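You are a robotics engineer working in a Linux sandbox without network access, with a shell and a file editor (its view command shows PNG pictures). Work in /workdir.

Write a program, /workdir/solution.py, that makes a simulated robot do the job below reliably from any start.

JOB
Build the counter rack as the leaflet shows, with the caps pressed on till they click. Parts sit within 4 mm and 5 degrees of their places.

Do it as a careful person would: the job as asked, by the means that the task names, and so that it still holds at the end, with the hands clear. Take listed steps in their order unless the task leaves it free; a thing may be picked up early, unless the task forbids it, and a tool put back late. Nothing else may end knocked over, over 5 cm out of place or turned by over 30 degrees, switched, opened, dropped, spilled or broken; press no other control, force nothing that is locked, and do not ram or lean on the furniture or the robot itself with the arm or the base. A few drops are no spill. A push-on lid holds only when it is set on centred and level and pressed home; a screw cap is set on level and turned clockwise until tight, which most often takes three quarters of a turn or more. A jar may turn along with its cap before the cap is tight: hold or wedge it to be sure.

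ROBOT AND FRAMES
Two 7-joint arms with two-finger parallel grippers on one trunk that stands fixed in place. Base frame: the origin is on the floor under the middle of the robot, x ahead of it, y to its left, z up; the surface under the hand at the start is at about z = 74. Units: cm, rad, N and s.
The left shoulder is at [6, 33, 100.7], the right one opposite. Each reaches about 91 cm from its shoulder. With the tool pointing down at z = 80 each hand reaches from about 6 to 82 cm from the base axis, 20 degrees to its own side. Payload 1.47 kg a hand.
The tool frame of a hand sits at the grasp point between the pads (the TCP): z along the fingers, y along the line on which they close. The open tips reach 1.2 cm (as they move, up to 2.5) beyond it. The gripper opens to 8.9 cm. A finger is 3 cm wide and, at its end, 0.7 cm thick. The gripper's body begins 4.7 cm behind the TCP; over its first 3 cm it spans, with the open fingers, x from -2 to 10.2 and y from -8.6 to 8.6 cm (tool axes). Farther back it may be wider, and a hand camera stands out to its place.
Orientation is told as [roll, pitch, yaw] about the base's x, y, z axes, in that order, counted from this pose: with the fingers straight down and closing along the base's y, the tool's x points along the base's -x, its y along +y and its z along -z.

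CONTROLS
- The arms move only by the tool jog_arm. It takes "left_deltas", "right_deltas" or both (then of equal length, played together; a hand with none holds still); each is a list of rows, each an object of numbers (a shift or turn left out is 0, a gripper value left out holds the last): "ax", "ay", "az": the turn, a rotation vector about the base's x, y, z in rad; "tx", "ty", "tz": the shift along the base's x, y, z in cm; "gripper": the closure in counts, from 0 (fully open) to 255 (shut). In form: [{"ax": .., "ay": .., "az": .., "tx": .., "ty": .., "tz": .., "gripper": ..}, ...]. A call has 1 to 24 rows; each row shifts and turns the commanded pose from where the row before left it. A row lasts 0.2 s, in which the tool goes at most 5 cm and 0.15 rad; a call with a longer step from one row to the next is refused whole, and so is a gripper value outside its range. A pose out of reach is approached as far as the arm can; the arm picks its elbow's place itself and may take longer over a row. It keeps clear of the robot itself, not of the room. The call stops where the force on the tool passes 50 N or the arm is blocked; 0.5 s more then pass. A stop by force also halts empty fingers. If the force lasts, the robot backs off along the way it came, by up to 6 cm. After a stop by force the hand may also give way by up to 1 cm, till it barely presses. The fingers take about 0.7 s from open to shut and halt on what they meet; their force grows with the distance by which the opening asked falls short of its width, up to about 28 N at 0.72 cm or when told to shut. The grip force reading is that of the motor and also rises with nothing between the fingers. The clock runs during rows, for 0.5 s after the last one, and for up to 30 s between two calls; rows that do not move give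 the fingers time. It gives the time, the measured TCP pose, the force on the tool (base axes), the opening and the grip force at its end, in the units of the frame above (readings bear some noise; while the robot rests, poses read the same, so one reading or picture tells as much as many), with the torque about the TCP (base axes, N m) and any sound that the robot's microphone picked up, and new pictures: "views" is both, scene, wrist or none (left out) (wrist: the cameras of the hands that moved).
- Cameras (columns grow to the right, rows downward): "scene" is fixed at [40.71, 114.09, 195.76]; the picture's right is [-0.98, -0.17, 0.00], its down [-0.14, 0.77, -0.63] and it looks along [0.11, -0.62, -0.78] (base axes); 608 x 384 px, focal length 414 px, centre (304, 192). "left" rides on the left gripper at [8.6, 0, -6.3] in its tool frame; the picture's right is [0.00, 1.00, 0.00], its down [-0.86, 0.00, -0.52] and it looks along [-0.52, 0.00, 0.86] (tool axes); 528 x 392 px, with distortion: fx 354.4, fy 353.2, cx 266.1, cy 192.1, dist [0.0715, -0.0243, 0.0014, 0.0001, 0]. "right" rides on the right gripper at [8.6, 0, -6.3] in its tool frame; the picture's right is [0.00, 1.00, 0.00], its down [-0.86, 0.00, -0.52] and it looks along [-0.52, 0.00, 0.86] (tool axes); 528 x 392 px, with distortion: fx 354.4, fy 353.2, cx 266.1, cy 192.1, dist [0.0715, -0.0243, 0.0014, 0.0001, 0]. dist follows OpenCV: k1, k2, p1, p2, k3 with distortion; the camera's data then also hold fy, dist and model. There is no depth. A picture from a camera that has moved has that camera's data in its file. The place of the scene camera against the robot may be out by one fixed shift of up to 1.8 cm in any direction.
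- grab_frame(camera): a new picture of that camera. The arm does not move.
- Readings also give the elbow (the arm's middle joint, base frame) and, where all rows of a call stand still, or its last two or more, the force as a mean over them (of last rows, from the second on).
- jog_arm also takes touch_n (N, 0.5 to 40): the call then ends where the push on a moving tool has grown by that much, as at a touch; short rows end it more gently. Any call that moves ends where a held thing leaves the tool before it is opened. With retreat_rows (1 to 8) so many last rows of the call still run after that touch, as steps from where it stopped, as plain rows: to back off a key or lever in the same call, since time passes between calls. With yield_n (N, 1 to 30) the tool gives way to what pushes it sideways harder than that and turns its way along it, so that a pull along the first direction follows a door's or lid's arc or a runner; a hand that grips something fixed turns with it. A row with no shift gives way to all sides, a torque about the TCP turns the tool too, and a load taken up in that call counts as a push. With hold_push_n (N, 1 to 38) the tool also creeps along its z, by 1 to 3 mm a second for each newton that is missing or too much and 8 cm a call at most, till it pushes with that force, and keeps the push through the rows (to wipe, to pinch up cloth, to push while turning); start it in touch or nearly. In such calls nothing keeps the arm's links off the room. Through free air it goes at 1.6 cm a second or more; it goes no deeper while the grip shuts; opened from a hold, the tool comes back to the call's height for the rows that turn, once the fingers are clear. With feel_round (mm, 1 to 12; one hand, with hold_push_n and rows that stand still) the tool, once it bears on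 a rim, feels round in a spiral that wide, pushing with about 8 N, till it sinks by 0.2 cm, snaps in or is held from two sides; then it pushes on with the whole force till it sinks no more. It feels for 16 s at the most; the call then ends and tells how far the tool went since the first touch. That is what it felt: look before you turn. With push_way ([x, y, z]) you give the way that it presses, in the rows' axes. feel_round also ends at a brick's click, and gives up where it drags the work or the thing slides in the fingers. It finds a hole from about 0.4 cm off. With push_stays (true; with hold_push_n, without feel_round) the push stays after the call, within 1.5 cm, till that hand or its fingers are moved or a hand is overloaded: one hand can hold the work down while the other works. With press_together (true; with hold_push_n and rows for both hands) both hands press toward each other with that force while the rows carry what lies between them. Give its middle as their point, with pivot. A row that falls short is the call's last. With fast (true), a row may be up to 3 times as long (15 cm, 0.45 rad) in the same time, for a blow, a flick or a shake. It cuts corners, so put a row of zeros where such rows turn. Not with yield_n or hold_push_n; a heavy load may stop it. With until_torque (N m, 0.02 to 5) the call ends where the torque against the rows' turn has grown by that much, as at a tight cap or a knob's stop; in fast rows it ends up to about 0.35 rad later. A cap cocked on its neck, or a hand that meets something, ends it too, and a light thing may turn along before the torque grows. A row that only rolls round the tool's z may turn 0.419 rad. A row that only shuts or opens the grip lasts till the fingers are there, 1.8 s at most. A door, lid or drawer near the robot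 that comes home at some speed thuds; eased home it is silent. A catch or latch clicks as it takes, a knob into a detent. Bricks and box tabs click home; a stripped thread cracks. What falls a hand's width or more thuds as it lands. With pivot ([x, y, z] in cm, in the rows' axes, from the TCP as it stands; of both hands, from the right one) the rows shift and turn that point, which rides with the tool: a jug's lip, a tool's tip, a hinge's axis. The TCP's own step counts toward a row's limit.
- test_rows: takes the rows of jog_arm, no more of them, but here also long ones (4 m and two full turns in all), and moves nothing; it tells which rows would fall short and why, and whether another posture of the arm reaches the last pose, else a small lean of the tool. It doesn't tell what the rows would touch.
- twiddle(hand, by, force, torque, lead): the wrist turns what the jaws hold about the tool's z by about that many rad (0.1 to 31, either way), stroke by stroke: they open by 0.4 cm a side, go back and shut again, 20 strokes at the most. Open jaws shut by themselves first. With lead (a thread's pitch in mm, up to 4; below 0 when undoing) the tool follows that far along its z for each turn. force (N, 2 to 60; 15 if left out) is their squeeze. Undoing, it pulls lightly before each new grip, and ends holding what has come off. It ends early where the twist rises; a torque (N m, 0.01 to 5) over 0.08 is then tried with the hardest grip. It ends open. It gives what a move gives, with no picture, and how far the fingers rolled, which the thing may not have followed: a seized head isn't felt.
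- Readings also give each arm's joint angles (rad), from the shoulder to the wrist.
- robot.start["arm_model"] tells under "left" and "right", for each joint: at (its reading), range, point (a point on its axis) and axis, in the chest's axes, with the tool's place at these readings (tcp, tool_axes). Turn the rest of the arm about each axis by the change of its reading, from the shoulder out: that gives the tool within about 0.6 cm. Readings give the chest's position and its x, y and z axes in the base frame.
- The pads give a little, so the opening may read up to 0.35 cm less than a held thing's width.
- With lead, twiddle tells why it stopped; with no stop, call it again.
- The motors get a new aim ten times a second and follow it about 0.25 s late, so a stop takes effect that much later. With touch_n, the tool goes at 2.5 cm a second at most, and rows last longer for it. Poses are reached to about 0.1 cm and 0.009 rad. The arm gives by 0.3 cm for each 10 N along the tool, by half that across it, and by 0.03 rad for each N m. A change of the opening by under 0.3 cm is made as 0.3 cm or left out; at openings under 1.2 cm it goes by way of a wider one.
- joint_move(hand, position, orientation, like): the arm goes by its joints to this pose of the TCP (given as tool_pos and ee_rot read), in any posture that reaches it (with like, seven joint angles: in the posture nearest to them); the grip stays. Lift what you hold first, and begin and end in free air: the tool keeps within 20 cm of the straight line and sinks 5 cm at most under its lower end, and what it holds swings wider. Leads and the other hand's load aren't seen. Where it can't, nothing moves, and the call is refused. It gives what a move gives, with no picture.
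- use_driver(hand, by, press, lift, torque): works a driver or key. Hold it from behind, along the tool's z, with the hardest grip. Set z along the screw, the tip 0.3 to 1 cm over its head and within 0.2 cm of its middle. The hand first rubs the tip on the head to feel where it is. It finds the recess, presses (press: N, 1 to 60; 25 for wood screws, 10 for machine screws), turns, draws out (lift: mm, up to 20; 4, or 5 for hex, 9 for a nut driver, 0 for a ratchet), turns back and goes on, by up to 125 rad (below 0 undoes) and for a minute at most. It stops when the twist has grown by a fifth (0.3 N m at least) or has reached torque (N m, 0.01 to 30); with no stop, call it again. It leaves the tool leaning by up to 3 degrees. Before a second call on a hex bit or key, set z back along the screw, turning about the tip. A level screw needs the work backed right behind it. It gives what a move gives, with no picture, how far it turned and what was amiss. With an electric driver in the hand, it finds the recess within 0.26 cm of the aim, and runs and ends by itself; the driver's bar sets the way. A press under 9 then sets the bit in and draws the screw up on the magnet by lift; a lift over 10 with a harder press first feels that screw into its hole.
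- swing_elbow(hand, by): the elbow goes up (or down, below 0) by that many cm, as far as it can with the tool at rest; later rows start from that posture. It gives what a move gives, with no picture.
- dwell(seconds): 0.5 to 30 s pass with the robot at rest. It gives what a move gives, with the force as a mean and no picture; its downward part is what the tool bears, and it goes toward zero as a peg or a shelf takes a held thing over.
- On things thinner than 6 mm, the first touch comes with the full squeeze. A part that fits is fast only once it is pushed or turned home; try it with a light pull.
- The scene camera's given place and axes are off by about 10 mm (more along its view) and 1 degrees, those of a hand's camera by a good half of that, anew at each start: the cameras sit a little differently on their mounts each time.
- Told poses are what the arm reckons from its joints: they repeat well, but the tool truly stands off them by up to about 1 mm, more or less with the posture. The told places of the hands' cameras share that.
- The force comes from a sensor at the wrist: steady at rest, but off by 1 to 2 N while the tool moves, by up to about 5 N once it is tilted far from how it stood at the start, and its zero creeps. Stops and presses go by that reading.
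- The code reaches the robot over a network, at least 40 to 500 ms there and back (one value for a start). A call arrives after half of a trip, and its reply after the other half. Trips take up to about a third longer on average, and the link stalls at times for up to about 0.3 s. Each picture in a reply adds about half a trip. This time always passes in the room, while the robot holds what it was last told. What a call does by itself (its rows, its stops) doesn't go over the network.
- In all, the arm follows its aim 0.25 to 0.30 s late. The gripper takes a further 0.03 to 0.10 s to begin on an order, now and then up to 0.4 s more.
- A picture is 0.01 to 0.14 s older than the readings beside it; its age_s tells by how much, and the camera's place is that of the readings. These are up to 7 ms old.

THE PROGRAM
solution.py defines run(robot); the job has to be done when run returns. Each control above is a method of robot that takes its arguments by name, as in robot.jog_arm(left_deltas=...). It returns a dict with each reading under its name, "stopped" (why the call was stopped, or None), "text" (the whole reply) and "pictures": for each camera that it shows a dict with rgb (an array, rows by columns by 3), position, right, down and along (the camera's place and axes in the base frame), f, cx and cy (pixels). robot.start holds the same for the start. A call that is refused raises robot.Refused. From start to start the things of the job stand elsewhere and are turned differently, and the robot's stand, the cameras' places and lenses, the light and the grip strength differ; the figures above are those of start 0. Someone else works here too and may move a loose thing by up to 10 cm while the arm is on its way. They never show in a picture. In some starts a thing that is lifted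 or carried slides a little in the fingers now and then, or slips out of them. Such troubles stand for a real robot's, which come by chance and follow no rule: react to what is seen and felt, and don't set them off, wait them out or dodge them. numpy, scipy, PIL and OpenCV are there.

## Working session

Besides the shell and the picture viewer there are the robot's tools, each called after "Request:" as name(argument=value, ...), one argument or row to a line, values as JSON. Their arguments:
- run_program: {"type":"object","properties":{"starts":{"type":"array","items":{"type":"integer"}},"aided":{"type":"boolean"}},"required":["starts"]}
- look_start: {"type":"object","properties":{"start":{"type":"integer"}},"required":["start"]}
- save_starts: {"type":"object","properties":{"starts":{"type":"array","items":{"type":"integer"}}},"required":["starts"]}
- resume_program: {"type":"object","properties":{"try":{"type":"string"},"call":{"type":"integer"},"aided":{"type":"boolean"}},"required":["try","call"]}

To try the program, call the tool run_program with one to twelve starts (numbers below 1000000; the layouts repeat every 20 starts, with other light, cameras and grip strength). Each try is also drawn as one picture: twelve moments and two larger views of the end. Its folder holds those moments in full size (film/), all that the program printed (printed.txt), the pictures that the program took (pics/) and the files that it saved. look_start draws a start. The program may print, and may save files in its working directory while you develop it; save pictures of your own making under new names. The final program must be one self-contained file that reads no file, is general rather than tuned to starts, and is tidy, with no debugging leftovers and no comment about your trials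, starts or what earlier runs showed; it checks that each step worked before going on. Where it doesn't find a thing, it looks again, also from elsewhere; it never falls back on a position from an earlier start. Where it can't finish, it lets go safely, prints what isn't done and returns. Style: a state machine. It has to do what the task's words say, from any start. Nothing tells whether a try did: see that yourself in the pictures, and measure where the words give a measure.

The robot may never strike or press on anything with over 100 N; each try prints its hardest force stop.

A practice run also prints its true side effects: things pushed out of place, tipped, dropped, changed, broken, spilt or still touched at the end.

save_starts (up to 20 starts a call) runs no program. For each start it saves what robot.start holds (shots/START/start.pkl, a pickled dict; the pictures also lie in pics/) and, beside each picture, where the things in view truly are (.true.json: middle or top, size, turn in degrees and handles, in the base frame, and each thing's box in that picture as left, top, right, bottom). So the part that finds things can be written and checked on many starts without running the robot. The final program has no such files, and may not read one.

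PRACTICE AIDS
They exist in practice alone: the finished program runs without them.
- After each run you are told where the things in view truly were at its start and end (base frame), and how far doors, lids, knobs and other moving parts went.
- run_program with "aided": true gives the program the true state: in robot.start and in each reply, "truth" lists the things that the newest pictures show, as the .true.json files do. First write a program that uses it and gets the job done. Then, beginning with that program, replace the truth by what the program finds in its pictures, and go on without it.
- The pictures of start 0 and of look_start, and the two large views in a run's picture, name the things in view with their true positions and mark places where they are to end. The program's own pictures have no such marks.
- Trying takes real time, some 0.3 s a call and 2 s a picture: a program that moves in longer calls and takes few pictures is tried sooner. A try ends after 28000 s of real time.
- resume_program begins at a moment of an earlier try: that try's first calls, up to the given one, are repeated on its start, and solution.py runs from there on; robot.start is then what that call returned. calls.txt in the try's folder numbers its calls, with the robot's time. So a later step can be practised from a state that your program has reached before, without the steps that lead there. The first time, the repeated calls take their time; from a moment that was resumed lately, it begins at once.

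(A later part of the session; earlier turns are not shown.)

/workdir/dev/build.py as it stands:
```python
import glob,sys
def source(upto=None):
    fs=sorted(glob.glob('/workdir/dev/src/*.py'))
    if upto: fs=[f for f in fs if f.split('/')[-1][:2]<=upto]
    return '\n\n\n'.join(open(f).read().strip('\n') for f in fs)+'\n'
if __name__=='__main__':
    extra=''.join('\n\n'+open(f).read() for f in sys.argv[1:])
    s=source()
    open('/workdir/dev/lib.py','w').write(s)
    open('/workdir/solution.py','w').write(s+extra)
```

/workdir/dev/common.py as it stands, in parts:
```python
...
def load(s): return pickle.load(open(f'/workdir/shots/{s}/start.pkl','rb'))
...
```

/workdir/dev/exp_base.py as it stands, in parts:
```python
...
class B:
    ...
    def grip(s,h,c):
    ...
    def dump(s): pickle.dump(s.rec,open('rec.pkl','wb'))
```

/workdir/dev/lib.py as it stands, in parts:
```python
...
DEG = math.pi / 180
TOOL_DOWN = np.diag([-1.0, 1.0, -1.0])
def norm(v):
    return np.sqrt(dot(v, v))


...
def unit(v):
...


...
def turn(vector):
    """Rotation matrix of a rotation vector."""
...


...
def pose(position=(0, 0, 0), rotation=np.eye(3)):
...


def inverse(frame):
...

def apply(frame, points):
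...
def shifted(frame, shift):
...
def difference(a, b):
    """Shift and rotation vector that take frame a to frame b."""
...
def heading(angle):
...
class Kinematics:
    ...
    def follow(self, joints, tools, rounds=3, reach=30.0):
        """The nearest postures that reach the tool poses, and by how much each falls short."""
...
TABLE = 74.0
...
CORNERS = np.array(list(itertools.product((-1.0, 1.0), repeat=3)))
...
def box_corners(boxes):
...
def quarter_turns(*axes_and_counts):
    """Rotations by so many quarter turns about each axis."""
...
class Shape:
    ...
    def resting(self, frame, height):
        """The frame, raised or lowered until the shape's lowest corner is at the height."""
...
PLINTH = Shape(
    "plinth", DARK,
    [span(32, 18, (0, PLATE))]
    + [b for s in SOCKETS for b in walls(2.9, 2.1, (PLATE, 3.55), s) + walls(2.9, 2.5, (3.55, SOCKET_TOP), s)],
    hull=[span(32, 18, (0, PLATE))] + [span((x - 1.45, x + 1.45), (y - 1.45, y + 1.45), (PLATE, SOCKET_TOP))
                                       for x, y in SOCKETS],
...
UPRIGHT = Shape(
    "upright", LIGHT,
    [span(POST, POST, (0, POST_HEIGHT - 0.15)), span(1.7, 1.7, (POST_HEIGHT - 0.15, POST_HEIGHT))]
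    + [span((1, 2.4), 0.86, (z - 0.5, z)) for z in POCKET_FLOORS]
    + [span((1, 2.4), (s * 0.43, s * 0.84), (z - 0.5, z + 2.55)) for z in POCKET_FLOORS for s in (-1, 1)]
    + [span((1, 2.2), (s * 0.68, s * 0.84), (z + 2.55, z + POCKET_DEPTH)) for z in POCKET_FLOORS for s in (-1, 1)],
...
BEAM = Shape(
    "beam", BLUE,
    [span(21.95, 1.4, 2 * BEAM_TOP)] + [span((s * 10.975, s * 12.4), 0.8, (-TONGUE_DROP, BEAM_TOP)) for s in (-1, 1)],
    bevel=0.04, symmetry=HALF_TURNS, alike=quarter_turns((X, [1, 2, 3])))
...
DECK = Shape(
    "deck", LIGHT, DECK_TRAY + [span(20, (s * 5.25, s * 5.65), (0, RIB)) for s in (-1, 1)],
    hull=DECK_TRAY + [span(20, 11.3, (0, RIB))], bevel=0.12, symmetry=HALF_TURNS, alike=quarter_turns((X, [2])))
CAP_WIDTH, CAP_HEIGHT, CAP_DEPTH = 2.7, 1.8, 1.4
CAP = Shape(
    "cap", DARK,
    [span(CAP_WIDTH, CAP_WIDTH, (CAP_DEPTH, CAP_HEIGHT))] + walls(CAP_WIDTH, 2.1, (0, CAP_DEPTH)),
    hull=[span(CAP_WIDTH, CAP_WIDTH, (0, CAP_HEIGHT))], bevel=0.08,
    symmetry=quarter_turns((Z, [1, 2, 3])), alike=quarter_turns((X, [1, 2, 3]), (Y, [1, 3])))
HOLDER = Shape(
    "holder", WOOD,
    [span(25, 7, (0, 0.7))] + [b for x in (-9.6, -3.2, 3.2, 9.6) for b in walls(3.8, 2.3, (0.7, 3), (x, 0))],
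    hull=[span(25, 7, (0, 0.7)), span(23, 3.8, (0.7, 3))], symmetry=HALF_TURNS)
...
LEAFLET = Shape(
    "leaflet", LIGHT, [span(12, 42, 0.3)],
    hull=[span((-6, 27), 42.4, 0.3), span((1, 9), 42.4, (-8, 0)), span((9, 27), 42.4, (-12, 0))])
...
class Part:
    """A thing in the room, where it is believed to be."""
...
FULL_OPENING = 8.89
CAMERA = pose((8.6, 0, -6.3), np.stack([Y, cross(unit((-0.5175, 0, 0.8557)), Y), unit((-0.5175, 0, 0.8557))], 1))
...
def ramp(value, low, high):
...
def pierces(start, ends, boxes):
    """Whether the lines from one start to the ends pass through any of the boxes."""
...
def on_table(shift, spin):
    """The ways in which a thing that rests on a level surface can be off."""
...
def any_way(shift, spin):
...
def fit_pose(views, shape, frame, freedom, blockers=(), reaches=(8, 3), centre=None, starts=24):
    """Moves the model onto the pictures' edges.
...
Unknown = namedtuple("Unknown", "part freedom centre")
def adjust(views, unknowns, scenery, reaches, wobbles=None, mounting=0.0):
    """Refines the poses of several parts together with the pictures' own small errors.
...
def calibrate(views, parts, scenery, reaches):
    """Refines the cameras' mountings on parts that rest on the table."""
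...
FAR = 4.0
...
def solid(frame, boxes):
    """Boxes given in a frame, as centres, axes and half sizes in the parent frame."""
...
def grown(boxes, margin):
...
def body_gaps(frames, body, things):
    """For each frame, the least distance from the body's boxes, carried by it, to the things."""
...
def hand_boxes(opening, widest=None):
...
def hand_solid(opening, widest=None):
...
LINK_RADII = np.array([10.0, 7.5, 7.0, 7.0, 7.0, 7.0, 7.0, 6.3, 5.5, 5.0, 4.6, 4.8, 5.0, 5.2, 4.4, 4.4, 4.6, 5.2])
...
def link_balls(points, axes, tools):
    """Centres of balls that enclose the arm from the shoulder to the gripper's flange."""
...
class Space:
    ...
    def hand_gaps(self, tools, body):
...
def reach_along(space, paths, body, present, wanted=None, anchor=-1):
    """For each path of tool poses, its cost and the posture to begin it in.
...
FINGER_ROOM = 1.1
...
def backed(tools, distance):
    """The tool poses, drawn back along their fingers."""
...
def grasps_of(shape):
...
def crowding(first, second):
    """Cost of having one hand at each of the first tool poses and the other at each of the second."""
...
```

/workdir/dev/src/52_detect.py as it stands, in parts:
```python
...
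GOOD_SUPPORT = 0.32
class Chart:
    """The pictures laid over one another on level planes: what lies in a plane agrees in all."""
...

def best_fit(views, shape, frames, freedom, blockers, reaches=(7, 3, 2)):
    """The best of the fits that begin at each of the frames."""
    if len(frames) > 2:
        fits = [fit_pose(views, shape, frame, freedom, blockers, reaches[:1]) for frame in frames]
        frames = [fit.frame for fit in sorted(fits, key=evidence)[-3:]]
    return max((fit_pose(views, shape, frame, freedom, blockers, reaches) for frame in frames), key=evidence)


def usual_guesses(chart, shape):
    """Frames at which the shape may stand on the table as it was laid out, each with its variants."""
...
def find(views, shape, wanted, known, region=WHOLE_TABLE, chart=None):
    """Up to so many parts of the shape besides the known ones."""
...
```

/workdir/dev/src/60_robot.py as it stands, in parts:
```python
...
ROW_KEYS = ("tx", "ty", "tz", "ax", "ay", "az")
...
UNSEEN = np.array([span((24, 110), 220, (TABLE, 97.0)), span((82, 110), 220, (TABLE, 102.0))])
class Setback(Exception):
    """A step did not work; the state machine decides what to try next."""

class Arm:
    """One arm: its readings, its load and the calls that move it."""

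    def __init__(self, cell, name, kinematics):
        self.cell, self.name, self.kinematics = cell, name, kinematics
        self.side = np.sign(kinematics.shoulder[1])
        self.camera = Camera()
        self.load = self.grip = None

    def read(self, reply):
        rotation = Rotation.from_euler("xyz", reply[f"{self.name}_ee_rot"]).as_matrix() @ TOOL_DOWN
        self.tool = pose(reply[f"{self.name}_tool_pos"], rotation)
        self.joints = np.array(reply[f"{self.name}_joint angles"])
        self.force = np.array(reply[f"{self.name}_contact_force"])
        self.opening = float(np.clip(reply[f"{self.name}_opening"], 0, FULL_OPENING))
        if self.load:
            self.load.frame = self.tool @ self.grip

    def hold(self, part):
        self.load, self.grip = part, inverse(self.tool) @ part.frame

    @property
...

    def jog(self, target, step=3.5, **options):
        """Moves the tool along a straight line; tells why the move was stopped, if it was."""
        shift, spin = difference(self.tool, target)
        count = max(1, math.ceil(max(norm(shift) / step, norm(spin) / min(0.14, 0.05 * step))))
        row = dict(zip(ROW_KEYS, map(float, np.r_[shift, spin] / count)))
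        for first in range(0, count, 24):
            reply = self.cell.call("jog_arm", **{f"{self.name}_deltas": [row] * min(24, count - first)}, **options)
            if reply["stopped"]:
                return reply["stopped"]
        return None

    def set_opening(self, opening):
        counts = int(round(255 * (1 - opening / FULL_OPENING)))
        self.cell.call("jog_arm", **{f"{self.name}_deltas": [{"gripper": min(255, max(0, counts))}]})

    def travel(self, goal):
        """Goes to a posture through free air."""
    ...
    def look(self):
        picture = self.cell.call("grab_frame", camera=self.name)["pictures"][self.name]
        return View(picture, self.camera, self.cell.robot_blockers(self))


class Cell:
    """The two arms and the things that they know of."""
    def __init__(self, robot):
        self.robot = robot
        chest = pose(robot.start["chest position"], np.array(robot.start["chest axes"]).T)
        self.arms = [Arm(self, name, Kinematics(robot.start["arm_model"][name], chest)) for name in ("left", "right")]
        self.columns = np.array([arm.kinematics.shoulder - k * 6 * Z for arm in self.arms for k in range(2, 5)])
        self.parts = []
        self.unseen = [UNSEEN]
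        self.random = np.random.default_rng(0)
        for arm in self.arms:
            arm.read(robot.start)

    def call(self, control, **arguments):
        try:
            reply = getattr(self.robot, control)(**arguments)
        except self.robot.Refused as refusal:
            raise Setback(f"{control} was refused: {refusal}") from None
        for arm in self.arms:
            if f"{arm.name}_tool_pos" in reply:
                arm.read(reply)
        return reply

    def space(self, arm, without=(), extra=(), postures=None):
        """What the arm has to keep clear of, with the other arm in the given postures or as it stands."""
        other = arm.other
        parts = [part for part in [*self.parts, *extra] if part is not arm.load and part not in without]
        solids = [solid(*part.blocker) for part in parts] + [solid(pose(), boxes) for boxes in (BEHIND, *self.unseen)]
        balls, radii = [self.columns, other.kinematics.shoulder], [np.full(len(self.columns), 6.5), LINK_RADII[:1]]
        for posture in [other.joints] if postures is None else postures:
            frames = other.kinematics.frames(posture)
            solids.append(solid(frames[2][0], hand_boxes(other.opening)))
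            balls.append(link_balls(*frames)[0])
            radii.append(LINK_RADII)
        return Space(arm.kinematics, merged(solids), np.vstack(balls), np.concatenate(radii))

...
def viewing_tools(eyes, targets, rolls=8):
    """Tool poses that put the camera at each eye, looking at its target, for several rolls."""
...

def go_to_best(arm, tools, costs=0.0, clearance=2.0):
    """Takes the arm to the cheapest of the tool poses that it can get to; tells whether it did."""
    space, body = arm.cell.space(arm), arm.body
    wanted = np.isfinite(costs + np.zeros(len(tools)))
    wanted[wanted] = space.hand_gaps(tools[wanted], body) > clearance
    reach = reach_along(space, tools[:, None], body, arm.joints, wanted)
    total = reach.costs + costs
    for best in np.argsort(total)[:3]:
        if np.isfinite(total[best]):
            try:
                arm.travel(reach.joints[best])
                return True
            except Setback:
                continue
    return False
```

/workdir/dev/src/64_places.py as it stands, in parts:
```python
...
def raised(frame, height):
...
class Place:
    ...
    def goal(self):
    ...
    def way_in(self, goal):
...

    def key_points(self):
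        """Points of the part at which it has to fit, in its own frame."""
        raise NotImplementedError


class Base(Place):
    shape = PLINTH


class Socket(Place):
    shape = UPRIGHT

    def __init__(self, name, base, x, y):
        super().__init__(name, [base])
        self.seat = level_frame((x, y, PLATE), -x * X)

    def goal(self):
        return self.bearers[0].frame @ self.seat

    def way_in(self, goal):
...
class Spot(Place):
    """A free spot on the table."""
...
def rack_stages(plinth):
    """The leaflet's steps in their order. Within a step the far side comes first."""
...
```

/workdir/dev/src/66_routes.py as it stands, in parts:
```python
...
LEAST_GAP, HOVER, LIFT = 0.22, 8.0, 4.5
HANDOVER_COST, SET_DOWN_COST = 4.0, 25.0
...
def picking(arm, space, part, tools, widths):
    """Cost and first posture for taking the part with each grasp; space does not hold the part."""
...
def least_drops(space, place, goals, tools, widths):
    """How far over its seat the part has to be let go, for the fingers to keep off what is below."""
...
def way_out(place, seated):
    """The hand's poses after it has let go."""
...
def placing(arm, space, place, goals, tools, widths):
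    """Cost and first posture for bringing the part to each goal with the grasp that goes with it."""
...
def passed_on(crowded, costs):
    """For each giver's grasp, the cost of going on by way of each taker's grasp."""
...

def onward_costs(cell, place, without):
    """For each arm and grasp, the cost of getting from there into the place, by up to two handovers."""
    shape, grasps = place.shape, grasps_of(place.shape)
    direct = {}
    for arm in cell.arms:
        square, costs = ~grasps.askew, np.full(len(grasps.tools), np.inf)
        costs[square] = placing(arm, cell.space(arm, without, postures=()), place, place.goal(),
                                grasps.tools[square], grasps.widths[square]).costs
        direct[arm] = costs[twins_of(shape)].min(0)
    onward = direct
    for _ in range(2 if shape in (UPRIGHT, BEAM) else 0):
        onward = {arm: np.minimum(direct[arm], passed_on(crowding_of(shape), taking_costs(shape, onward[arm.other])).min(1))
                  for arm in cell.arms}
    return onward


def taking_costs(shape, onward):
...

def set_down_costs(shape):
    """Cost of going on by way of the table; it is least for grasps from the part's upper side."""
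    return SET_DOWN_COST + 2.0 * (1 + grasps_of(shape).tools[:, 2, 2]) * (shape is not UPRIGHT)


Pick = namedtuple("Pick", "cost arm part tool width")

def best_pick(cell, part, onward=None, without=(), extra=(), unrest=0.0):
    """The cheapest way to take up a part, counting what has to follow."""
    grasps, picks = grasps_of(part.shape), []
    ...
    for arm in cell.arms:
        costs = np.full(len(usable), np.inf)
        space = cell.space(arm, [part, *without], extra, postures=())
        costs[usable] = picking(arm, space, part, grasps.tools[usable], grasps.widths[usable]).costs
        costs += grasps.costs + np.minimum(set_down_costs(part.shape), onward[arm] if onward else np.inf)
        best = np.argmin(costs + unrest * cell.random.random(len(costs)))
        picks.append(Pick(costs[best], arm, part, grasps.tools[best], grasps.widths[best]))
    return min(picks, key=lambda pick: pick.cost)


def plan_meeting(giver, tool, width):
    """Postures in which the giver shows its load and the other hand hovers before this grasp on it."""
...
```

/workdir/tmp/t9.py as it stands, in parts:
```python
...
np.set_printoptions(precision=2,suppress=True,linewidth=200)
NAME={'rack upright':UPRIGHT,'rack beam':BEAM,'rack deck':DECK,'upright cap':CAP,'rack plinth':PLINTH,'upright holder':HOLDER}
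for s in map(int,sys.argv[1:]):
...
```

```bash
cd /workdir && python3 - <<'EOF'
import re
def sub(f,a,b,n=1):
    p='dev/src/'+f; s=open(p).read(); assert a in s,(f,a); open(p,'w').write(s.replace(a,b,n))

sub('52_detect.py','''def best_fit(views, shape, frames, freedom, blockers, reaches=(7, 3, 2)):
    """The best of the fits that begin at each of the frames."""
    if len(frames) > 2:
        fits = [fit_pose(views, shape, frame, freedom, blockers, reaches[:1]) for frame in frames]
        frames = [fit.frame for fit in sorted(fits, key=evidence)[-3:]]
    return max((fit_pose(views, shape, frame, freedom, blockers, reaches) for frame in frames), key=evidence)''',
'''def best_fit(views, shape, frames, freedom, blockers, reaches=(7, 3, 2), centre=None):
    """The best of the fits that begin at each of the frames."""
    if len(frames) > 2:
        fits = [fit_pose(views, shape, frame, freedom, blockers, reaches[:1], centre) for frame in frames]
        frames = [fit.frame for fit in sorted(fits, key=evidence)[-3:]]
    return max((fit_pose(views, shape, frame, freedom, blockers, reaches, centre) for frame in frames), key=evidence)''')

sub('60_robot.py','''class Arm:
''','''class Lost(Exception):
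    """A part is not where it was believed to be."""

    def __init__(self, part, why):
        super().__init__(f"the {part.shape.name} {why}")
        self.part = part


class Arm:
''')
sub('60_robot.py','''        self.load = self.grip = None

''','''        self.load = self.grip = self.pinch = None
        self.way_back = []

''')
sub('60_robot.py','''    def hold(self, part):
        self.load, self.grip = part, inverse(self.tool) @ part.frame
''','''    def hold(self, part, frame):
        """Notes that the part is in the fingers, at this frame."""
        if self.load is not part:
            self.load, self.pinch = part, self.opening
        self.grip, part.frame = inverse(self.tool) @ frame, frame
''')
sub('60_robot.py','''    def jog(self, target, step=3.5, **options):
        """Moves the tool along a straight line; tells why the move was stopped, if it was."""
        shift, spin = difference(self.tool, target)
        count = max(1, math.ceil(max(norm(shift) / step, norm(spin) / min(0.14, 0.05 * step))))
        row = dict(zip(ROW_KEYS, map(float, np.r_[shift, spin] / count)))
        for first in range(0, count, 24):
            reply = self.cell.call("jog_arm", **{f"{self.name}_deltas": [row] * min(24, count - first)}, **options)
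            if reply["stopped"]:
                return reply["stopped"]
        return None

    def set_opening(self, opening):
        counts = int(round(255 * (1 - opening / FULL_OPENING)))
        self.cell.call("jog_arm", **{f"{self.name}_deltas": [{"gripper": min(255, max(0, counts))}]})
''','''    def play_rows(self, rows, **options):
        return self.cell.call("jog_arm", **{f"{self.name}_deltas": rows}, **options)

    def jog(self, target, touch=8.0, step=1.0):
        """Feels its way along a straight line; tells whether it got to the end without a touch."""
        shift, spin = difference(self.tool, target)
        count = max(1, math.ceil(max(norm(shift) / step, norm(spin) / (0.04 * step))))
        row = dict(zip(ROW_KEYS, map(float, np.r_[shift, spin] / count)))
        return not any(self.play_rows([row] * min(24, count - first), touch_n=touch)["stopped"] for first in range(0, count, 24))

    def advance(self, target):
        """Goes one step further into a tight place, and notes the way back."""
        self.way_back.append(self.tool)
        if not self.jog(target):
            raise Setback(f"the {self.name} hand touched something")

    def withdraw(self):
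        """Goes back to free air by the way that has been noted."""
        while self.way_back:
            self.jog(self.way_back.pop(), touch=15.0, step=2.0)

    def set_opening(self, opening):
        self.play_rows([{"gripper": int(np.clip(round(255 * (1 - opening / FULL_OPENING)), 0, 255))}])

    def let_go(self, room):
        self.load = None
        self.set_opening(self.opening + room)
''')
sub('60_robot.py','''                arm.read(reply)
        return reply
''','''                arm.read(reply)
        self.clicks += "click" in reply["text"]
        for arm in self.arms:
            if arm.load and arm.opening < 0.5 * arm.pinch:
                raise Lost(arm.load, "slipped out of the fingers")
        return reply

    def blockers(self, but):
        return [part.blocker for part in self.parts if part is not but]
''')
sub('60_robot.py','''        self.unseen = [UNSEEN]
''','''        self.unseen = [UNSEEN]
        self.clicks = 0
''')
sub('60_robot.py','''def go_to_best(arm, tools, costs=0.0, clearance=2.0):
    """Takes the arm to the cheapest of the tool poses that it can get to; tells whether it did."""
    space, body = arm.cell.space(arm), arm.body
    wanted = np.isfinite(costs + np.zeros(len(tools)))
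    wanted[wanted] = space.hand_gaps(tools[wanted], body) > clearance
    reach = reach_along(space, tools[:, None], body, arm.joints, wanted)
''','''def go_to_best(arm, tools, costs=0.0, coming=()):
    """Takes the arm to the cheapest of the tool poses that it can get to; tells whether it did.

    It stays out of the postures that the other arm is coming to.
    """
    space, body = arm.cell.space(arm, postures=[arm.other.joints, *coming]), arm.body
    reach = reach_along(space, tools[:, None], body, arm.joints, space.hand_gaps(tools, body) > 2.5)
''')
sub('60_robot.py','''            solids.append(solid(frames[2][0], hand_boxes(other.opening)))
''','''            solids.append(solid(frames[2][0], hand_boxes(other.opening)))
            if other.load and other.load not in without:
                solids.append(solid(frames[2][0] @ other.grip, other.load.shape.hull))
''')
open('dev/src/60_robot.py','a').write('''

def park(arm, coming=()):
    """Takes the arm out of the other one's way."""
    random = arm.cell.random
    spots = random.uniform((34, 38, 108), (50, 58, 124), (24, 3)) * (1, arm.side, 1)
    rotations = turn(np.outer(random.uniform(-math.pi, math.pi, len(spots)), Z)) @ (arm.tool[:3, :3] if arm.load else TOOL_DOWN)
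    go_to_best(arm, pose(spots, rotations), coming=coming)


def postures_along(arm, first, tools):
    postures = [first]
    for tool in tools:
        postures.append(arm.kinematics.follow(postures[-1], tool[None], 6)[0][0])
    return postures


def go_to_start(arm, postures):
    """Takes the arm to the first of the postures, once the other arm has made room for all of them."""
    other = arm.other
    if arm.cell.space(other, postures=postures).gaps(other.joints[None], other.body)[0] < 1.0:
        park(other, postures)
    try:
        arm.travel(postures[0])
    except Setback:
        park(other, postures)
        arm.travel(postures[0])
''')

sub('64_places.py','''    def key_points(self):
        """Points of the part at which it has to fit, in its own frame."""
        raise NotImplementedError


class Base(Place):
    shape = PLINTH
''','''    def key_points(self):
        """Points of the part at which it has to fit, in its own frame."""
        return self.shape.corners

    def misfit(self, frame, aim):
        return norm(apply(frame, self.key_points()) - apply(aim, self.key_points())).max()

    def play(self):
        """How the part that sits here may be off from where it was last seen."""
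        return Unknown(self.part, any_way(0.2, 0.012), self.part.frame[:3, 3])


class Base(Place):
    shape = PLINTH

    def play(self):
        return Unknown(self.part, on_table(0.4, 0.015), self.part.centre)
''')
sub('64_places.py','''

    def key_points(self):
        return box_corners(CAP.hull)[0]
''','\n')
sub('66_routes.py','"cost arm part tool width")','"cost arm part tool width joints")')
sub('66_routes.py','''        costs = np.full(len(usable), np.inf)
        space = cell.space(arm, [part, *without], extra, postures=())
        costs[usable] = picking(arm, space, part, grasps.tools[usable], grasps.widths[usable]).costs
''','''        costs, joints = np.full(len(usable), np.inf), np.zeros((len(usable), 7))
        space = cell.space(arm, [part, *without], extra, postures=())
        costs[usable], joints[usable] = picking(arm, space, part, grasps.tools[usable], grasps.widths[usable])
''')
sub('66_routes.py','grasps.tools[best], grasps.widths[best]))','grasps.tools[best], grasps.widths[best], joints[best]))')
sub('66_routes.py','def onward_costs(cell, place, without):','def onward_costs(cell, place, without=()):')
EOF
cat > dev/src/70_sight.py <<'EOF'
# --------------------------------------------------------------------------------------
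# Looking: over the whole table, at a part ahead of the hand, and at the work
# --------------------------------------------------------------------------------------

STATIONS = np.array([((32, 10, 128), (60, 6, 78)), ((62, 12, 126), (66, -4, 78)), ((42, 26, 134), (46, 22, 78)),
                     ((68, 26, 128), (68, 40, 78)), ((54, 66, 126), (64, 36, 78)), ((30, 44, 130), (60, 46, 78))], float)
INVENTORY = {DECK: 2, BEAM: 4, HOLDER: 1, LEAFLET: 1, UPRIGHT: 4, CAP: 4}
LOOKING_OPENING = 1.5
CLOSE_REACHES = (16, 6, 2)


def tour(cell, stray):
    """Pictures of the table from high over it, each hand on its own side, up to so far off the stations."""
    views = []
    for arm in cell.arms:
        if arm.load:
            continue
        arm.set_opening(LOOKING_OPENING)
        for eye, target in STATIONS * (1, arm.side, 1):
            eye = eye + stray * cell.random.uniform((-1, -1, -0.5), (1, 1, 0.2))
            if go_to_best(arm, viewing_tools(eye, target, 12)):
                views.append(arm.look())
    return views


def eyes_round(cell, target, distances, elevations, count):
    """Camera places on all sides of a point."""
    azimuth, elevation, distance = cell.random.uniform(*zip((0, 360), elevations, distances), (count, 3)).T
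    return target + distance[:, None] * (heading(azimuth * DEG) * np.cos(elevation * DEG)[:, None] + np.outer(np.sin(elevation * DEG), Z))


def share_in_sight(eyes, points, blockers):
    """For each camera place, the share of the points that nothing hides."""
    hidden = np.zeros((len(points), len(eyes)), bool)
    for frame, boxes in blockers:
        back = inverse(frame)
        hidden |= [pierces(point, apply(back, eyes), boxes) for point in apply(back, points)]
    return 1 - hidden.mean(0)


def look_round(cell, target, count):
    """Pictures of one spot from several sides."""
    views = []
    for arm in itertools.islice(itertools.cycle(arm for arm in cell.arms if not arm.load), count):
        eyes = eyes_round(cell, target, (30, 40), (45, 85), 60)
        costs = 6 * (1 - share_in_sight(eyes, target + 6 * CORNERS[1::2] * (1, 1, 0.2), cell.blockers(None)))
        for view in views:
            costs += 6 * ramp(norm(eyes - view.frame[:3, 3]), 22.0, 5.0)
        if go_to_best(arm, viewing_tools(eyes, target, 4), np.repeat(costs, 4)):
            views.append(arm.look())
    return views


def find_plinth(cell, views):
    """Finds the plinth and sets the cameras' mountings right on it."""
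    guesses = usual_guesses(Chart(views), PLINTH)
    if not guesses:
        raise Setback("the plinth is not to be seen")
    frame = max(guesses, key=lambda guess: guess[0])[1][0]
    plinth = Part(PLINTH, fit_pose(views, PLINTH, frame, on_table(1.0, 0.05), reaches=(14, 8)).frame)
    calibrate(views, [plinth], cell.parts, (16, 10, 6, 3, 2))
    if not still_there(cell, plinth, views):
        raise Setback("the plinth is not to be seen")
    return plinth


def still_there(cell, part, views):
    """Refits a part; false if the pictures show its place without it."""
    freedom = on_table(0.3, 0.03) if part.level else any_way(0.2, 0.02)
    fit = fit_pose(views, part.shape, part.frame, freedom, cell.blockers(part), (4, 2))
    if fit.support > GOOD_SUPPORT:
        part.frame = fit.frame
    return fit.support > 0.8 * GOOD_SUPPORT or fit.count < 15


def missing(cell, shape):
    return INVENTORY[shape] - sum(part.shape is shape for part in cell.parts)


def take_stock(cell, views):
    """Adds the parts that the pictures show and that were not known yet."""
    chart = Chart(views, tall=[part for part in cell.parts if part.done and part.shape is not PLINTH])
    for shape in INVENTORY:
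        if missing(cell, shape):
            cell.parts += find(views, shape, missing(cell, shape), cell.parts, chart=chart)
            if shape in (BEAM, CAP):
                calibrate(views, [part for part in cell.parts if part.level and part.shape not in (LEAFLET, HOLDER)],
                          cell.parts, (4, 2))


def slid(part, distances):
    """The part's frame and, if it is long and thin, that frame slid along its length."""
    if part.shape not in (UPRIGHT, BEAM):
        return [part.frame]
    along = part.frame[:3, np.argmax(np.diff(part.shape.bounds))]
    return [part.frame] + [shifted(part.frame, sign * distance * along) for distance in distances for sign in (-1, 1)]


def sight_loose(arm, part):
    """Refits the part that the hand hovers before."""
    standing = part.shape is UPRIGHT and abs(part.frame[2, 2]) > 0.5
    freedom = on_table(0.5, 0.06) if part.level else any_way(0.25, 0.02)
    fit = best_fit([arm.look()], part.shape, slid(part, () if standing else (1.5, 3.0, 4.5, 6.0)), freedom,
                   arm.cell.blockers(part), CLOSE_REACHES)
    if fit.support < GOOD_SUPPORT:
        raise Lost(part, "is no longer where it was")
    part.frame = fit.frame


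def in_hand(arm):
    """How the load may be off in the fingers: it slides and swivels between the pads, and a thin wall sags."""
    shape = arm.load.shape
    sag = 0.05 if shape is DECK else 0.015
    freedom = np.kron(np.eye(2), arm.tool[:3, :3]) @ np.diag([0.35, 0.12, 0.35, sag, 0.06, sag])
    if is_askew(arm):
        freedom = np.column_stack([freedom, np.r_[0, 0, 0, 0.15 * arm.load.frame[:3, 2]]])
    return Unknown(arm.load, freedom, arm.tool[:3, 3])


def is_askew(arm):
    """Whether the load is held by its edges and not by two faces."""
    return np.abs(arm.grip[1, :3]).max() < math.cos(9 * DEG) and arm.load.shape is not DECK


def sight_load(arm, views):
    """Refits the load in the fingers."""
    part, freedom, centre = in_hand(arm)
    fit = best_fit(views, part.shape, slid(part, (0.8, 1.6)), freedom, arm.cell.blockers(part), CLOSE_REACHES, centre)
    if fit.support > 0.8 * GOOD_SUPPORT:
        arm.hold(part, fit.frame)
    return fit


def sight_work(arm, place):
    """Refits the load together with the things that it has to fit, from both hands' pictures."""
    views = [arm.look(), arm.other.look()]
    sight_load(arm, views[:1])
    adjust(views, [in_hand(arm), *(bearer.play() for bearer in place.bearers)], arm.cell.parts, (8, 4, 2), (0.1, 0.2))
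    arm.hold(arm.load, arm.load.frame)


def sight_seated(arm, place):
    """Refits a part that has been let go in its place, together with the things that bear it."""
    views, part = [arm.look(), arm.other.look()], place.part
    unknowns = [Unknown(part, any_way(0.4, 0.03), part.centre), *(bearer.play() for bearer in place.bearers)]
    adjust(views, unknowns, arm.cell.parts, (8, 4, 2), (0.15, 0.2))
    if fit_pose(views, part.shape, part.frame, any_way(0.05, 0.005), arm.cell.blockers(part), (2,)).support < 0.8 * GOOD_SUPPORT:
        raise Lost(part, f"did not stay in place as the {place.name}")


def post_observer(worker, place, coming):
    """Brings the other hand's camera to where it sees the fit well, and from another side than the worker's."""
    cell, observer = worker.cell, worker.other
    frame = [step.frame for step in place.way_in(place.goal()) if step.look][-1]
    tool, points = frame @ inverse(worker.grip), apply(frame, place.key_points())
    target = points.mean(0)
    eyes = eyes_round(cell, target, 0.9 * norm(points - target).max() + np.array([18.0, 32.0]), (12, 70), 500)
    eyes = eyes[norm(eyes - observer.kinematics.shoulder) < 76]
    balls = link_balls(*worker.kinematics.frames(coming[1]))[0]
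    blockers = [*cell.blockers(worker.load), (tool, hand_boxes(worker.opening)),
                (pose(), balls[:, :, None] + LINK_RADII[:, None, None] * (-1, 1))]
    own_ray = unit(apply(tool, CAMERA[:3, 3]) - target)
    costs = (10 * (1 - share_in_sight(eyes, points, blockers)) + 4 * (unit(eyes - target) @ own_ray) ** 2
             + 0.1 * norm(eyes - target))
    best = np.argsort(costs)[:120]
    observer.set_opening(LOOKING_OPENING)
    if not go_to_best(observer, viewing_tools(eyes[best], target, 6), np.repeat(costs[best], 6), coming):
        raise Setback(f"the {observer.name} hand has no view of the {place.name}")
EOF
cat > dev/src/72_skills.py <<'EOF'
# --------------------------------------------------------------------------------------
# Skills: taking up, handing over, fitting in, setting down
# --------------------------------------------------------------------------------------

SEATED = 0.32
PRESS_FORCE = 28.0


def widest_opening(space, tool, width):
    """The widest opening that the hand has room for on its way to the grasp."""
    tools = np.array([backed(tool, distance) for distance in np.linspace(0, HOVER, 7)])
    openings = width + np.array([3.6, 2.8, 2.0, 1.5, FINGER_ROOM])
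    gaps = np.array([space.hand_gaps(tools, hand_solid(width + 0.9, opening)).min() for opening in openings])
    return openings[np.argmax(gaps >= min(0.5, gaps[-1] - 0.01))]


def pinched_frame(arm, part, tool):
    """Where the part is once the fingers have centred it; the opening tells whether they have turned it too."""
    spins = np.arange(-45, 46, 3 if part.shape in (UPRIGHT, CAP) and abs(tool[2, 1]) < 0.1 else 45) * DEG
    turned_tools = pose(rotation=turn(np.outer(spins, Z))) @ tool
    widths = np.abs(turned_tools[:, :3, 1]) @ np.diff(part.shape.hull[0])[:, 0]
    return arm.tool @ inverse(turned_tools[np.argmin(np.abs(widths - arm.opening) + 0.3 * np.abs(spins))])


def grasp(arm, part, tool, width):
    """Moves in from the hover and shuts the fingers on the part."""
    opening = arm.opening
    arm.advance(backed(part.frame @ tool, 0.6 * HOVER))
    arm.advance(part.frame @ tool)
    arm.set_opening(0.0)
    narrowest = min(width, np.diff(part.shape.hull[0]).min() if part.shape is not CAP else CAP_WIDTH)
    if not max(0.4 * narrowest, narrowest - 0.45) < arm.opening < width + 0.5:
        arm.set_opening(opening)
        raise Lost(part, "was not between the fingers")
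    arm.hold(part, pinched_frame(arm, part, tool) if part.shape in (UPRIGHT, CAP) else arm.tool @ inverse(tool))


def take_up(pick):
    _, arm, part, tool, width, joints = pick
    aim = part.frame @ tool
    go_to_start(arm, postures_along(arm, joints, [aim, raised(aim, LIFT)]))
    arm.set_opening(widest_opening(arm.cell.space(arm), aim, width))
    sight_loose(arm, part)
    if norm((part.frame @ tool - aim)[:3, 3]) > 1.0:
        raise Lost(part, "has been shifted")
    grasp(arm, part, tool, width)
    arm.way_back = [raised(arm.tool, LIFT)]
    arm.withdraw()
    sight_load(arm, [arm.look()])


def hand_over(giver, tool, width, postures):
    taker, part = giver.other, giver.load
    go_to_start(giver, [postures[0]])
    taker.set_opening(width + 2.0)
    taker.travel(postures[1])
    views = [giver.look(), taker.look()]
    sight_load(giver, views[:1])
    adjust(views, [in_hand(giver)], giver.cell.parts, (8, 4, 2), (0.25, 0.05))
    giver.hold(part, part.frame)
    grasp(taker, part, tool, width)
    taker.way_back = []
    giver.let_go(2.0)
    giver.way_back = [backed(giver.tool, HOVER)]
    giver.withdraw()
    sight_load(taker, [taker.look()])


def carrying(arm, frame):
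    """The tool pose that brings the load to a frame."""
    return frame @ inverse(arm.grip)


def bring_in(arm, place, first=0):
    """Takes the load along the way into its place, and lines it up by sight at the steps that ask for it."""
    for number, step in list(enumerate(place.way_in(place.goal())))[first:]:
        arm.advance(carrying(arm, place.way_in(place.goal())[number].frame))
        for _ in range(3 if step.look else 0):
            sight_work(arm, place)
            aim = place.way_in(place.goal())[number].frame
            off = place.misfit(arm.load.frame, aim)
            arm.jog(carrying(arm, aim))
            if off < 0.25:
                break


def lower(arm, place, drop):
    """Lowers the load till it bears on something, or to so far over its seat."""
    arm.way_back.append(arm.tool)
    arm.jog(carrying(arm, raised(place.goal(), drop if drop else -0.3)), touch=5.0, step=0.3)


def seat(arm, place, drop):
    """Lowers the load into its place; if it catches on the way, lifts it and lines it up anew."""
    last_look = max(number for number, step in enumerate(place.way_in(place.goal())) if step.look)
    bring_in(arm, place)
    for _ in range(3):
        lower(arm, place, drop)
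        if place.shape is CAP:
            press_home(arm)
        sight_work(arm, place)
        if place.misfit(arm.load.frame, raised(place.goal(), drop)) < SEATED:
            return
        arm.jog(arm.way_back.pop(), touch=15.0)
        sight_work(arm, place)
        arm.jog(carrying(arm, place.way_in(place.goal())[-1].frame))
    raise Setback(f"the {place.name} does not go in")


def press_home(arm):
    arm.play_rows([{}] * 12, hold_push_n=PRESS_FORCE, push_way=[0.0, 0.0, -1.0])
    print("pressed", arm.cell.clicks)


def release(arm, place):
    """Lets go and leaves the place."""
    arm.way_back = way_out(place, arm.tool)[::-1]
    arm.let_go(FINGER_ROOM)
    arm.jog(arm.way_back.pop(), touch=15.0)


def start_placing(arm, place, plan):
    """The arm's postures from the start of the way in to the end of the way out."""
    arm.hold(arm.load, arm.load.frame @ inverse(plan.symmetry))
    seated = carrying(arm, raised(place.goal(), plan.drop))
    tools = [carrying(arm, step.frame) for step in place.way_in(place.goal())[1:]]
    return postures_along(arm, plan.joints, [*tools, seated, *way_out(place, seated)])


def insert(arm, place, plan):
    part, postures = arm.load, start_placing(arm, place, plan)
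    post_observer(arm, place, postures)
    try:
        arm.travel(postures[0])
    except Setback:
        go_to_start(arm, postures)
        post_observer(arm, place, postures)
    seat(arm, place, plan.drop)
    release(arm, place)
    place.part, part.done, part.frame = part, True, place.goal()
    sight_seated(arm, place)
    arm.withdraw()
    if place.misfit(part.frame, place.goal()) > SEATED:
        raise Lost(part, f"does not sit right as the {place.name}")


def set_down(arm, spot, plan):
    part = arm.load
    go_to_start(arm, start_placing(arm, spot, plan))
    sight_load(arm, [arm.look()])
    bring_in(arm, spot)
    lower(arm, spot, 0.0)
    release(arm, spot)
    part.frame = spot.goal()
    sight_loose(arm, part)
    arm.withdraw()
EOF
cat >> dev/src/66_routes.py <<'EOF'


Plan = namedtuple("Plan", "cost joints symmetry drop")


def plan_placing(arm, places):
    """For each of these places of one kind, the best way to put the load there with the grip as it is."""
    place, symmetry = places[0], np.array(arm.load.shape.symmetry)
    space = arm.cell.space(arm, postures=())
    goals = np.repeat([place.goal() for place in places], len(symmetry), 0)
    tools = np.tile(symmetry @ inverse(arm.grip), (len(places), 1, 1))
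    widths = np.full(len(tools), arm.opening)
    reach, drops = placing(arm, space, place, goals, tools, widths), least_drops(space, place, goals, tools, widths)
    best = reach.costs.reshape(len(places), -1).argmin(1)
    return [Plan(reach.costs[k], reach.joints[k], symmetry[choice], drops[k])
            for choice, k in zip(best, best + len(symmetry) * np.arange(len(places)))]


Handover = namedtuple("Handover", "cost tool width postures")


def plan_handover(giver, onward, limit, unrest):
    """The best handover that costs less than the limit, or None."""
    shape, grasps = giver.load.shape, grasps_of(giver.load.shape)
    costs = passed_on(crowding(inverse(giver.grip)[None], grasps.tools)[0], taking_costs(shape, onward[giver.other]))
    costs = costs + unrest * giver.cell.random.random(len(costs))
    for k in np.argsort(costs)[:12]:
        postures = costs[k] < limit and plan_meeting(giver, grasps.tools[k], grasps.widths[k])
        if postures:
            return Handover(costs[k], grasps.tools[k], grasps.widths[k], postures)
    return None


RESTS = {UPRIGHT: [np.eye(3), *quarter_turns((X, [1, 3]), (Y, [3]))], BEAM: [np.eye(3), *quarter_turns((X, [1, 3]))],
         DECK: [np.eye(3)], CAP: [np.eye(3), *quarter_turns((X, [1]))]}


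def plan_set_down(arm, rack, onward):
    """A free spot for the load, from which it is easily taken up again once the rack stands there."""
    cell, shape, options = arm.cell, arm.load.shape, []
    things = cell.space(arm, extra=rack, postures=()).things
    for number, rest in enumerate(RESTS[shape]):
        places = cell.random.uniform((36, -48, 0, -math.pi), (56, 48, 0, math.pi), (300, 4))
        frames = pose(places[:, :3], turn(np.outer(places[:, 3], Z))) @ shape.resting(pose(-rest @ shape.middle, rest), TABLE)
        gaps = body_gaps(frames, solid(pose(), grown(shape.hull, 3.0)), things)
        inland = (frames[:, 0, :3] @ shape.corners.T).min(1) + frames[:, 0, 3] > 34
        spots = [Spot(shape, frame) for frame in frames[inland & (gaps > 0)][:80]]
        if not spots:
            continue
        plans = plan_placing(arm, spots)
        costs = np.array([plan.cost for plan in plans]) + 0.5 * (FAR - gaps[inland & (gaps > 0)][:80])
        for k in np.argsort(costs)[:min(3, np.isfinite(costs).sum())]:
            again = best_pick(cell, Part(shape, spots[k].rest), onward, [arm.load], rack).cost
            options.append((costs[k] + again + (3.0 if number and not onward else 0.0), spots[k], plans[k]))
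    cost, spot, plan = min(options, key=lambda option: option[0], default=(np.inf, None, None))
    if not np.isfinite(cost):
        raise Setback(f"there is no spot to set the {shape.name} down")
    return spot, plan
EOF
cat > dev/src/80_machine.py <<'EOF'
# --------------------------------------------------------------------------------------
# The state machine
# --------------------------------------------------------------------------------------

MOST_SETBACKS, MOST_STEPS = 30, 400


class State(Enum):
    SURVEY = auto()
    CHOOSE = auto()
    PICK = auto()
    ROUTE = auto()
    HAND_OVER = auto()
    INSERT = auto()
    SET_DOWN = auto()
    RECOVER = auto()
    INSPECT = auto()
    GIVE_UP = auto()
    END = auto()


class Job:
    """Each state is a method that does its work and returns the next state."""

    def __init__(self, robot):
        self.cell = Cell(robot)
        self.stages, self.last_seen, self.stranded = [], [], {}
        self.pick_plan = self.handover = self.plan = None
        self.clearing = False
        self.setbacks = self.unrest = self.surveys = 0

    def run(self):
        state = State.SURVEY
        for steps in itertools.count():
            if state is State.END:
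                return
            if self.setbacks > MOST_SETBACKS or steps > MOST_STEPS:
                state = State.GIVE_UP
            try:
                state = getattr(self, state.name.lower())()
            except (Setback, Lost) as trouble:
                print(f"{state.name}: {trouble}")
                self.setbacks, self.unrest = self.setbacks + 1, self.unrest + 1
                if isinstance(trouble, Lost):
                    self.forget(trouble.part)
                state = State.RECOVER

    # What the states ask about the job

    @property
    def places(self):
        return [place for stage in self.stages for place in stage]

    @property
    def place(self):
        """The first place that is still empty."""
        return next((place for place in self.places if not place.part), None)

    @property
    def carrier(self):
        return next((arm for arm in self.cell.arms if arm.load), None)

    def loose(self, *shapes):
        return [part for part in self.cell.parts if part.shape in shapes and not part.done]

    def rack_to_come(self, shape):
        """The parts that will have been added by the time that the last one of this shape is in."""
        last = max(number for number, place in enumerate(self.places) if place.shape is shape)
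        return [Part(place.shape, place.goal()) for place in self.places[:last + 1] if not place.part]

    def is_stranded(self, part):
        """Whether the growing rack would put the part out of reach."""
        if part not in self.stranded:
            gone = self.loose(UPRIGHT, part.shape) if part.shape is not CAP else self.loose(*RESTS)
            self.stranded[part] = not np.isfinite(best_pick(self.cell, part, None, gone, self.rack_to_come(part.shape)).cost)
        return self.stranded[part]

    def forget(self, part):
        """Strikes off a part whose whereabouts are no longer known."""
        self.last_seen.append(part.centre * (1, 1, 0) + TABLE * Z)
        self.cell.parts = [other for other in self.cell.parts if other is not part]
        for arm in self.cell.arms:
            if arm.load is part:
                arm.load = None
        for place in self.places:
            if place.part is part:
                place.part = None

    # The states

    def survey(self):
        cell = self.cell
        cell.unseen = [UNSEEN]
        try:
            views = tour(cell, 8.0 if self.surveys else 0.0)
            for spot in self.last_seen[-2:]:
                views += look_round(cell, spot, 3)
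        finally:
            cell.unseen, self.surveys = [], self.surveys + 1
        if not self.stages:
            plinth = find_plinth(cell, views)
            plinth.done = True
            cell.parts.append(plinth)
            self.stages = rack_stages(plinth)
        for part in self.loose(*INVENTORY):
            if not any(arm.load is part for arm in cell.arms) and not still_there(cell, part, views):
                cell.parts.remove(part)
        take_stock(cell, views)
        if any(missing(cell, shape) for shape in RESTS) and self.surveys % 3:
            raise Setback("not every part has been found")
        self.last_seen, self.surveys = [], 3
        return State.ROUTE if self.carrier else State.CHOOSE

    def choose(self):
        cell, place = self.cell, self.place
        if not place:
            return State.INSPECT
        candidates = self.loose(place.shape)
        if not candidates:
            return State.SURVEY
        stranded = [part for part in self.loose(*RESTS) if self.is_stranded(part)]
        self.clearing = True
        for part in sorted(stranded, key=lambda part: part.shape is place.shape):
            if part.shape is not place.shape or len([other for other in stranded if other in candidates]) > 1:
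                self.pick_plan = best_pick(cell, part, unrest=self.unrest)
                if np.isfinite(self.pick_plan.cost):
                    return State.PICK
        onward = onward_costs(cell, place)
        place_free = any(np.isfinite(costs).any() for costs in onward.values())
        picks = [best_pick(cell, part, onward, unrest=self.unrest) for part in candidates]
        self.pick_plan = min(picks, key=lambda pick: pick.cost - 100 * (pick.part in stranded))
        if place_free and np.isfinite(self.pick_plan.cost):
            self.clearing = False
            return State.PICK
        trouble = self.pick_plan.part.centre if place_free else place.goal()[:3, 3]
        for part in sorted(self.loose(*RESTS), key=lambda part: norm(part.centre - trouble))[:4]:
            self.pick_plan = best_pick(cell, part, unrest=self.unrest)
            if np.isfinite(self.pick_plan.cost):
                self.setbacks += 1
                return State.PICK
        self.last_seen.append(trouble)
        raise Setback(f"no way to get a part to the {place.name}")

    def pick(self):
        take_up(self.pick_plan)
        self.stranded.pop(self.pick_plan.part, None)
        return State.ROUTE

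    def route(self):
        arm = self.carrier
        if self.clearing or arm.load.shape is not self.place.shape:
            return State.SET_DOWN
        self.plan = plan_placing(arm, [self.place])[0]
        direct = np.inf if is_askew(arm) else self.plan.cost
        if direct > HANDOVER_COST + 3.0 and arm.load.shape in (UPRIGHT, BEAM):
            self.handover = plan_handover(arm, onward_costs(self.cell, self.place), direct - 2.0, self.unrest)
            if self.handover:
                return State.HAND_OVER
        return State.INSERT if np.isfinite(direct) else State.SET_DOWN

    def hand_over(self):
        hand_over(self.carrier, *self.handover[1:])
        return State.ROUTE

    def insert(self):
        place = self.place
        insert(self.carrier, place, self.plan)
        print(f"The {place.name} is in.")
        self.unrest = 0
        return State.CHOOSE

    def set_down(self):
        arm = self.carrier
        shape = arm.load.shape
        onward = onward_costs(self.cell, self.place) if shape is self.place.shape and not self.clearing else None
        set_down(arm, *plan_set_down(arm, self.rack_to_come(shape) if shape in [p.shape for p in self.places if not p.part] else [], onward))
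        return State.CHOOSE

    def recover(self):
        for arm in self.cell.arms:
            arm.withdraw()
        if self.last_seen or not self.stages or self.surveys % 3:
            return State.SURVEY
        self.clearing |= self.unrest % 3 == 0
        return State.ROUTE if self.carrier else State.CHOOSE

    def inspect(self):
        for arm in self.cell.arms:
            park(arm)
        print("The rack is built.")
        return State.END

    def give_up(self):
        print("Not done:", ", ".join(place.name for place in self.places if not place.part) or "the whole rack")
        return State.END


def run(robot):
    Job(robot).run()
EOF
cat > dev/log.py <<'EOF'
# ---- development logging (not part of the final program)
import pickle as _pk, time as _tm, functools as _ft, os as _os
np.set_printoptions(precision=2, suppress=True, linewidth=200)
_LOG = None
_REC = []
_NOW = {"t": 0.0, "n": 0}
def _log(*a):
    global _LOG
    _LOG = _LOG or open("log.txt", "w")
    print(f"[{_NOW['n']} {_NOW['t']:.0f}s]", *a, file=_LOG, flush=True)
_call = Cell.call
def _logged_call(self, control, **kw):
    _NOW["n"] += 1
    real = self.robot
    class Spy:
        Refused = real.Refused
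        def __getattr__(s, name):
            def f(**k):
                r = getattr(real, name)(**k)
                _NOW["t"] = r.get("t", _NOW["t"]); _NOW["last"] = r
                if name == "grab_frame": _NOW["pic"] = r
                else:
                    h = k.get("hand") or ("left" if "left_deltas" in k else "right")
                    rows = k.get(h + "_deltas", [])
                    tot = np.array([sum(x.get(q, 0) for x in rows) for q in ROW_KEYS])
                    extra = [l for l in r["text"].split("\n") if not l.startswith(("left_", "right_", "chest", "t:"))]
                    _log("   ", name, h, len(rows), tot if rows else "", rows[0].get("gripper", "") if rows else "", "->", np.array(r[h + "_tool_pos"]), "F", np.array(r[h + "_contact_force"]), "op", r[h + "_opening"], "STOP " + str(r["stopped"]) if r["stopped"] else "", "|".join(extra)[:400])
                return r
            return f
    self.robot = Spy()
    try: return _call(self, control, **kw)
    finally: self.robot = real
Cell.call = _logged_call
_look = Arm.look
def _logged_look(self):
    v = _look(self)
    r = _NOW["pic"]; p = dict(r["pictures"][self.name]); 
    _os.makedirs("rec", exist_ok=True)
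    v.number = _NOW["n"]
    _pk.dump(dict(h=self.name, pic=p, blockers=v.blockers, truth=r.get("truth"), error=self.camera.error, tone=self.camera.table_tone,
                  parts=[(q.shape.name, q.frame, q.done) for q in self.cell.parts],
                  arms={a.name: dict(tool=a.tool, opening=a.opening, joints=a.joints, grip=a.grip, load=self.cell.parts.index(a.load) if a.load else None) for a in self.cell.arms}),
             open(f"rec/{_NOW['n']}.pkl", "wb"))
    _log("    look", self.name)
    return v
Arm.look = _logged_look
_NAMES = {"rack upright": UPRIGHT, "rack beam": BEAM, "rack deck": DECK, "upright cap": CAP, "rack plinth": PLINTH}
def _err(part):
    T = [t for t in (_NOW.get("pic", {}).get("truth") or []) if _NAMES.get(t["name"]) is part.shape]
    if not T: return ""
    c = apply(part.frame, part.shape.bounds.mean(1))
    t = min(T, key=lambda t: norm(c - t["centre"]))
    return f"err {c - t['centre']} tilt {math.acos(min(1, abs(part.frame[2, 2]))) / DEG:.1f}/{t['tilt']}"
def _delta(a, b):
    s, w = difference(a, b); return f"d {s} {w / DEG}"
def _wrap(name, before=None, after=None):
    f = globals()[name]
    @_ft.wraps(f)
    def g(*a, **k):
        memo = before(*a, **k) if before else None
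        r = f(*a, **k)
        if after: after(memo, r, *a, **k)
        return r
    globals()[name] = g
_wrap("best_fit", after=lambda m, r, *a, **k: _NOW.update(fit=r))
_wrap("sight_loose", lambda arm, part: part.frame, lambda m, r, arm, part: _log("  loose", part.shape.name, _delta(m, part.frame), "sup %.2f n %d" % _NOW["fit"][1:3], _err(part)))
_wrap("sight_load", lambda arm, v: arm.load.frame, lambda m, r, arm, v: _log("  load", _delta(m, arm.load.frame), "sup %.2f n %d" % r[1:3], _err(arm.load)))
_wrap("sight_work", lambda arm, place: (arm.load.frame, place.goal()), lambda m, r, arm, place: _log("  work: load", _delta(m[0], arm.load.frame), "goal", _delta(m[1], place.goal()), "to goal", _delta(arm.load.frame, place.goal()), _err(arm.load), _err(place.bearers[0].part)))
_wrap("sight_seated", after=lambda m, r, arm, place: _log("  seated", _delta(place.goal(), place.part.frame), "misfit %.2f" % place.misfit(place.part.frame, place.goal()), _err(place.part)))
_wrap("take_up", lambda p: _log("  pick", p.arm.name, p.part.shape.name, p.part.centre, "cost %.1f" % p.cost, "at", p.tool[:3, 3], "z", p.tool[:3, 2], "y", p.tool[:3, 1], p.width))
_wrap("hand_over", lambda g, tool, w, q: _log("  handover from", g.name, "at", tool[:3, 3], "z", tool[:3, 2], "y", tool[:3, 1]))
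_wrap("insert", lambda arm, place, plan: _log("  insert", arm.name, place.name, "cost %.1f drop %.1f" % (plan.cost, plan.drop)))
_wrap("set_down", lambda arm, spot, plan: _log("  set down", arm.name, spot.rest[:3, 3], spot.rest[2, :3], "cost %.1f" % plan.cost))
for _s in State:
    if _s is not State.END:
        def _mk(f, nm):
            def g(self):
                _log(nm); _NOW["job"] = self
                try: return f(self)
                except (Setback, Lost) as e:
                    _log("!!", nm, e, _NOW.get("fit", [0, 0, 0])[1:3]); raise
            return g
        setattr(Job, _s.name.lower(), _mk(getattr(Job, _s.name.lower()), _s.name))
EOF
python3 dev/build.py dev/log.py && python3 -c "import solution"
```

```text
(no output)
```

```bash
cd /workdir && wc -l dev/src/*.py dev/log.py solution.py && python3 -c "import solution; print('ok')"
```

```text
    15 dev/src/00_head.py
    91 dev/src/10_geometry.py
   111 dev/src/20_kinematics.py
   156 dev/src/30_parts.py
    26 dev/src/35_hand.py
   110 dev/src/40_camera.py
   171 dev/src/45_fit.py
   137 dev/src/50_collision.py
   163 dev/src/52_detect.py
   120 dev/src/55_motion.py
   222 dev/src/60_robot.py
    80 dev/src/62_grasps.py
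   161 dev/src/64_places.py
   201 dev/src/66_routes.py
   168 dev/src/70_sight.py
   156 dev/src/72_skills.py
   199 dev/src/80_machine.py
    83 dev/log.py
  2404 solution.py
  4774 total
ok
```

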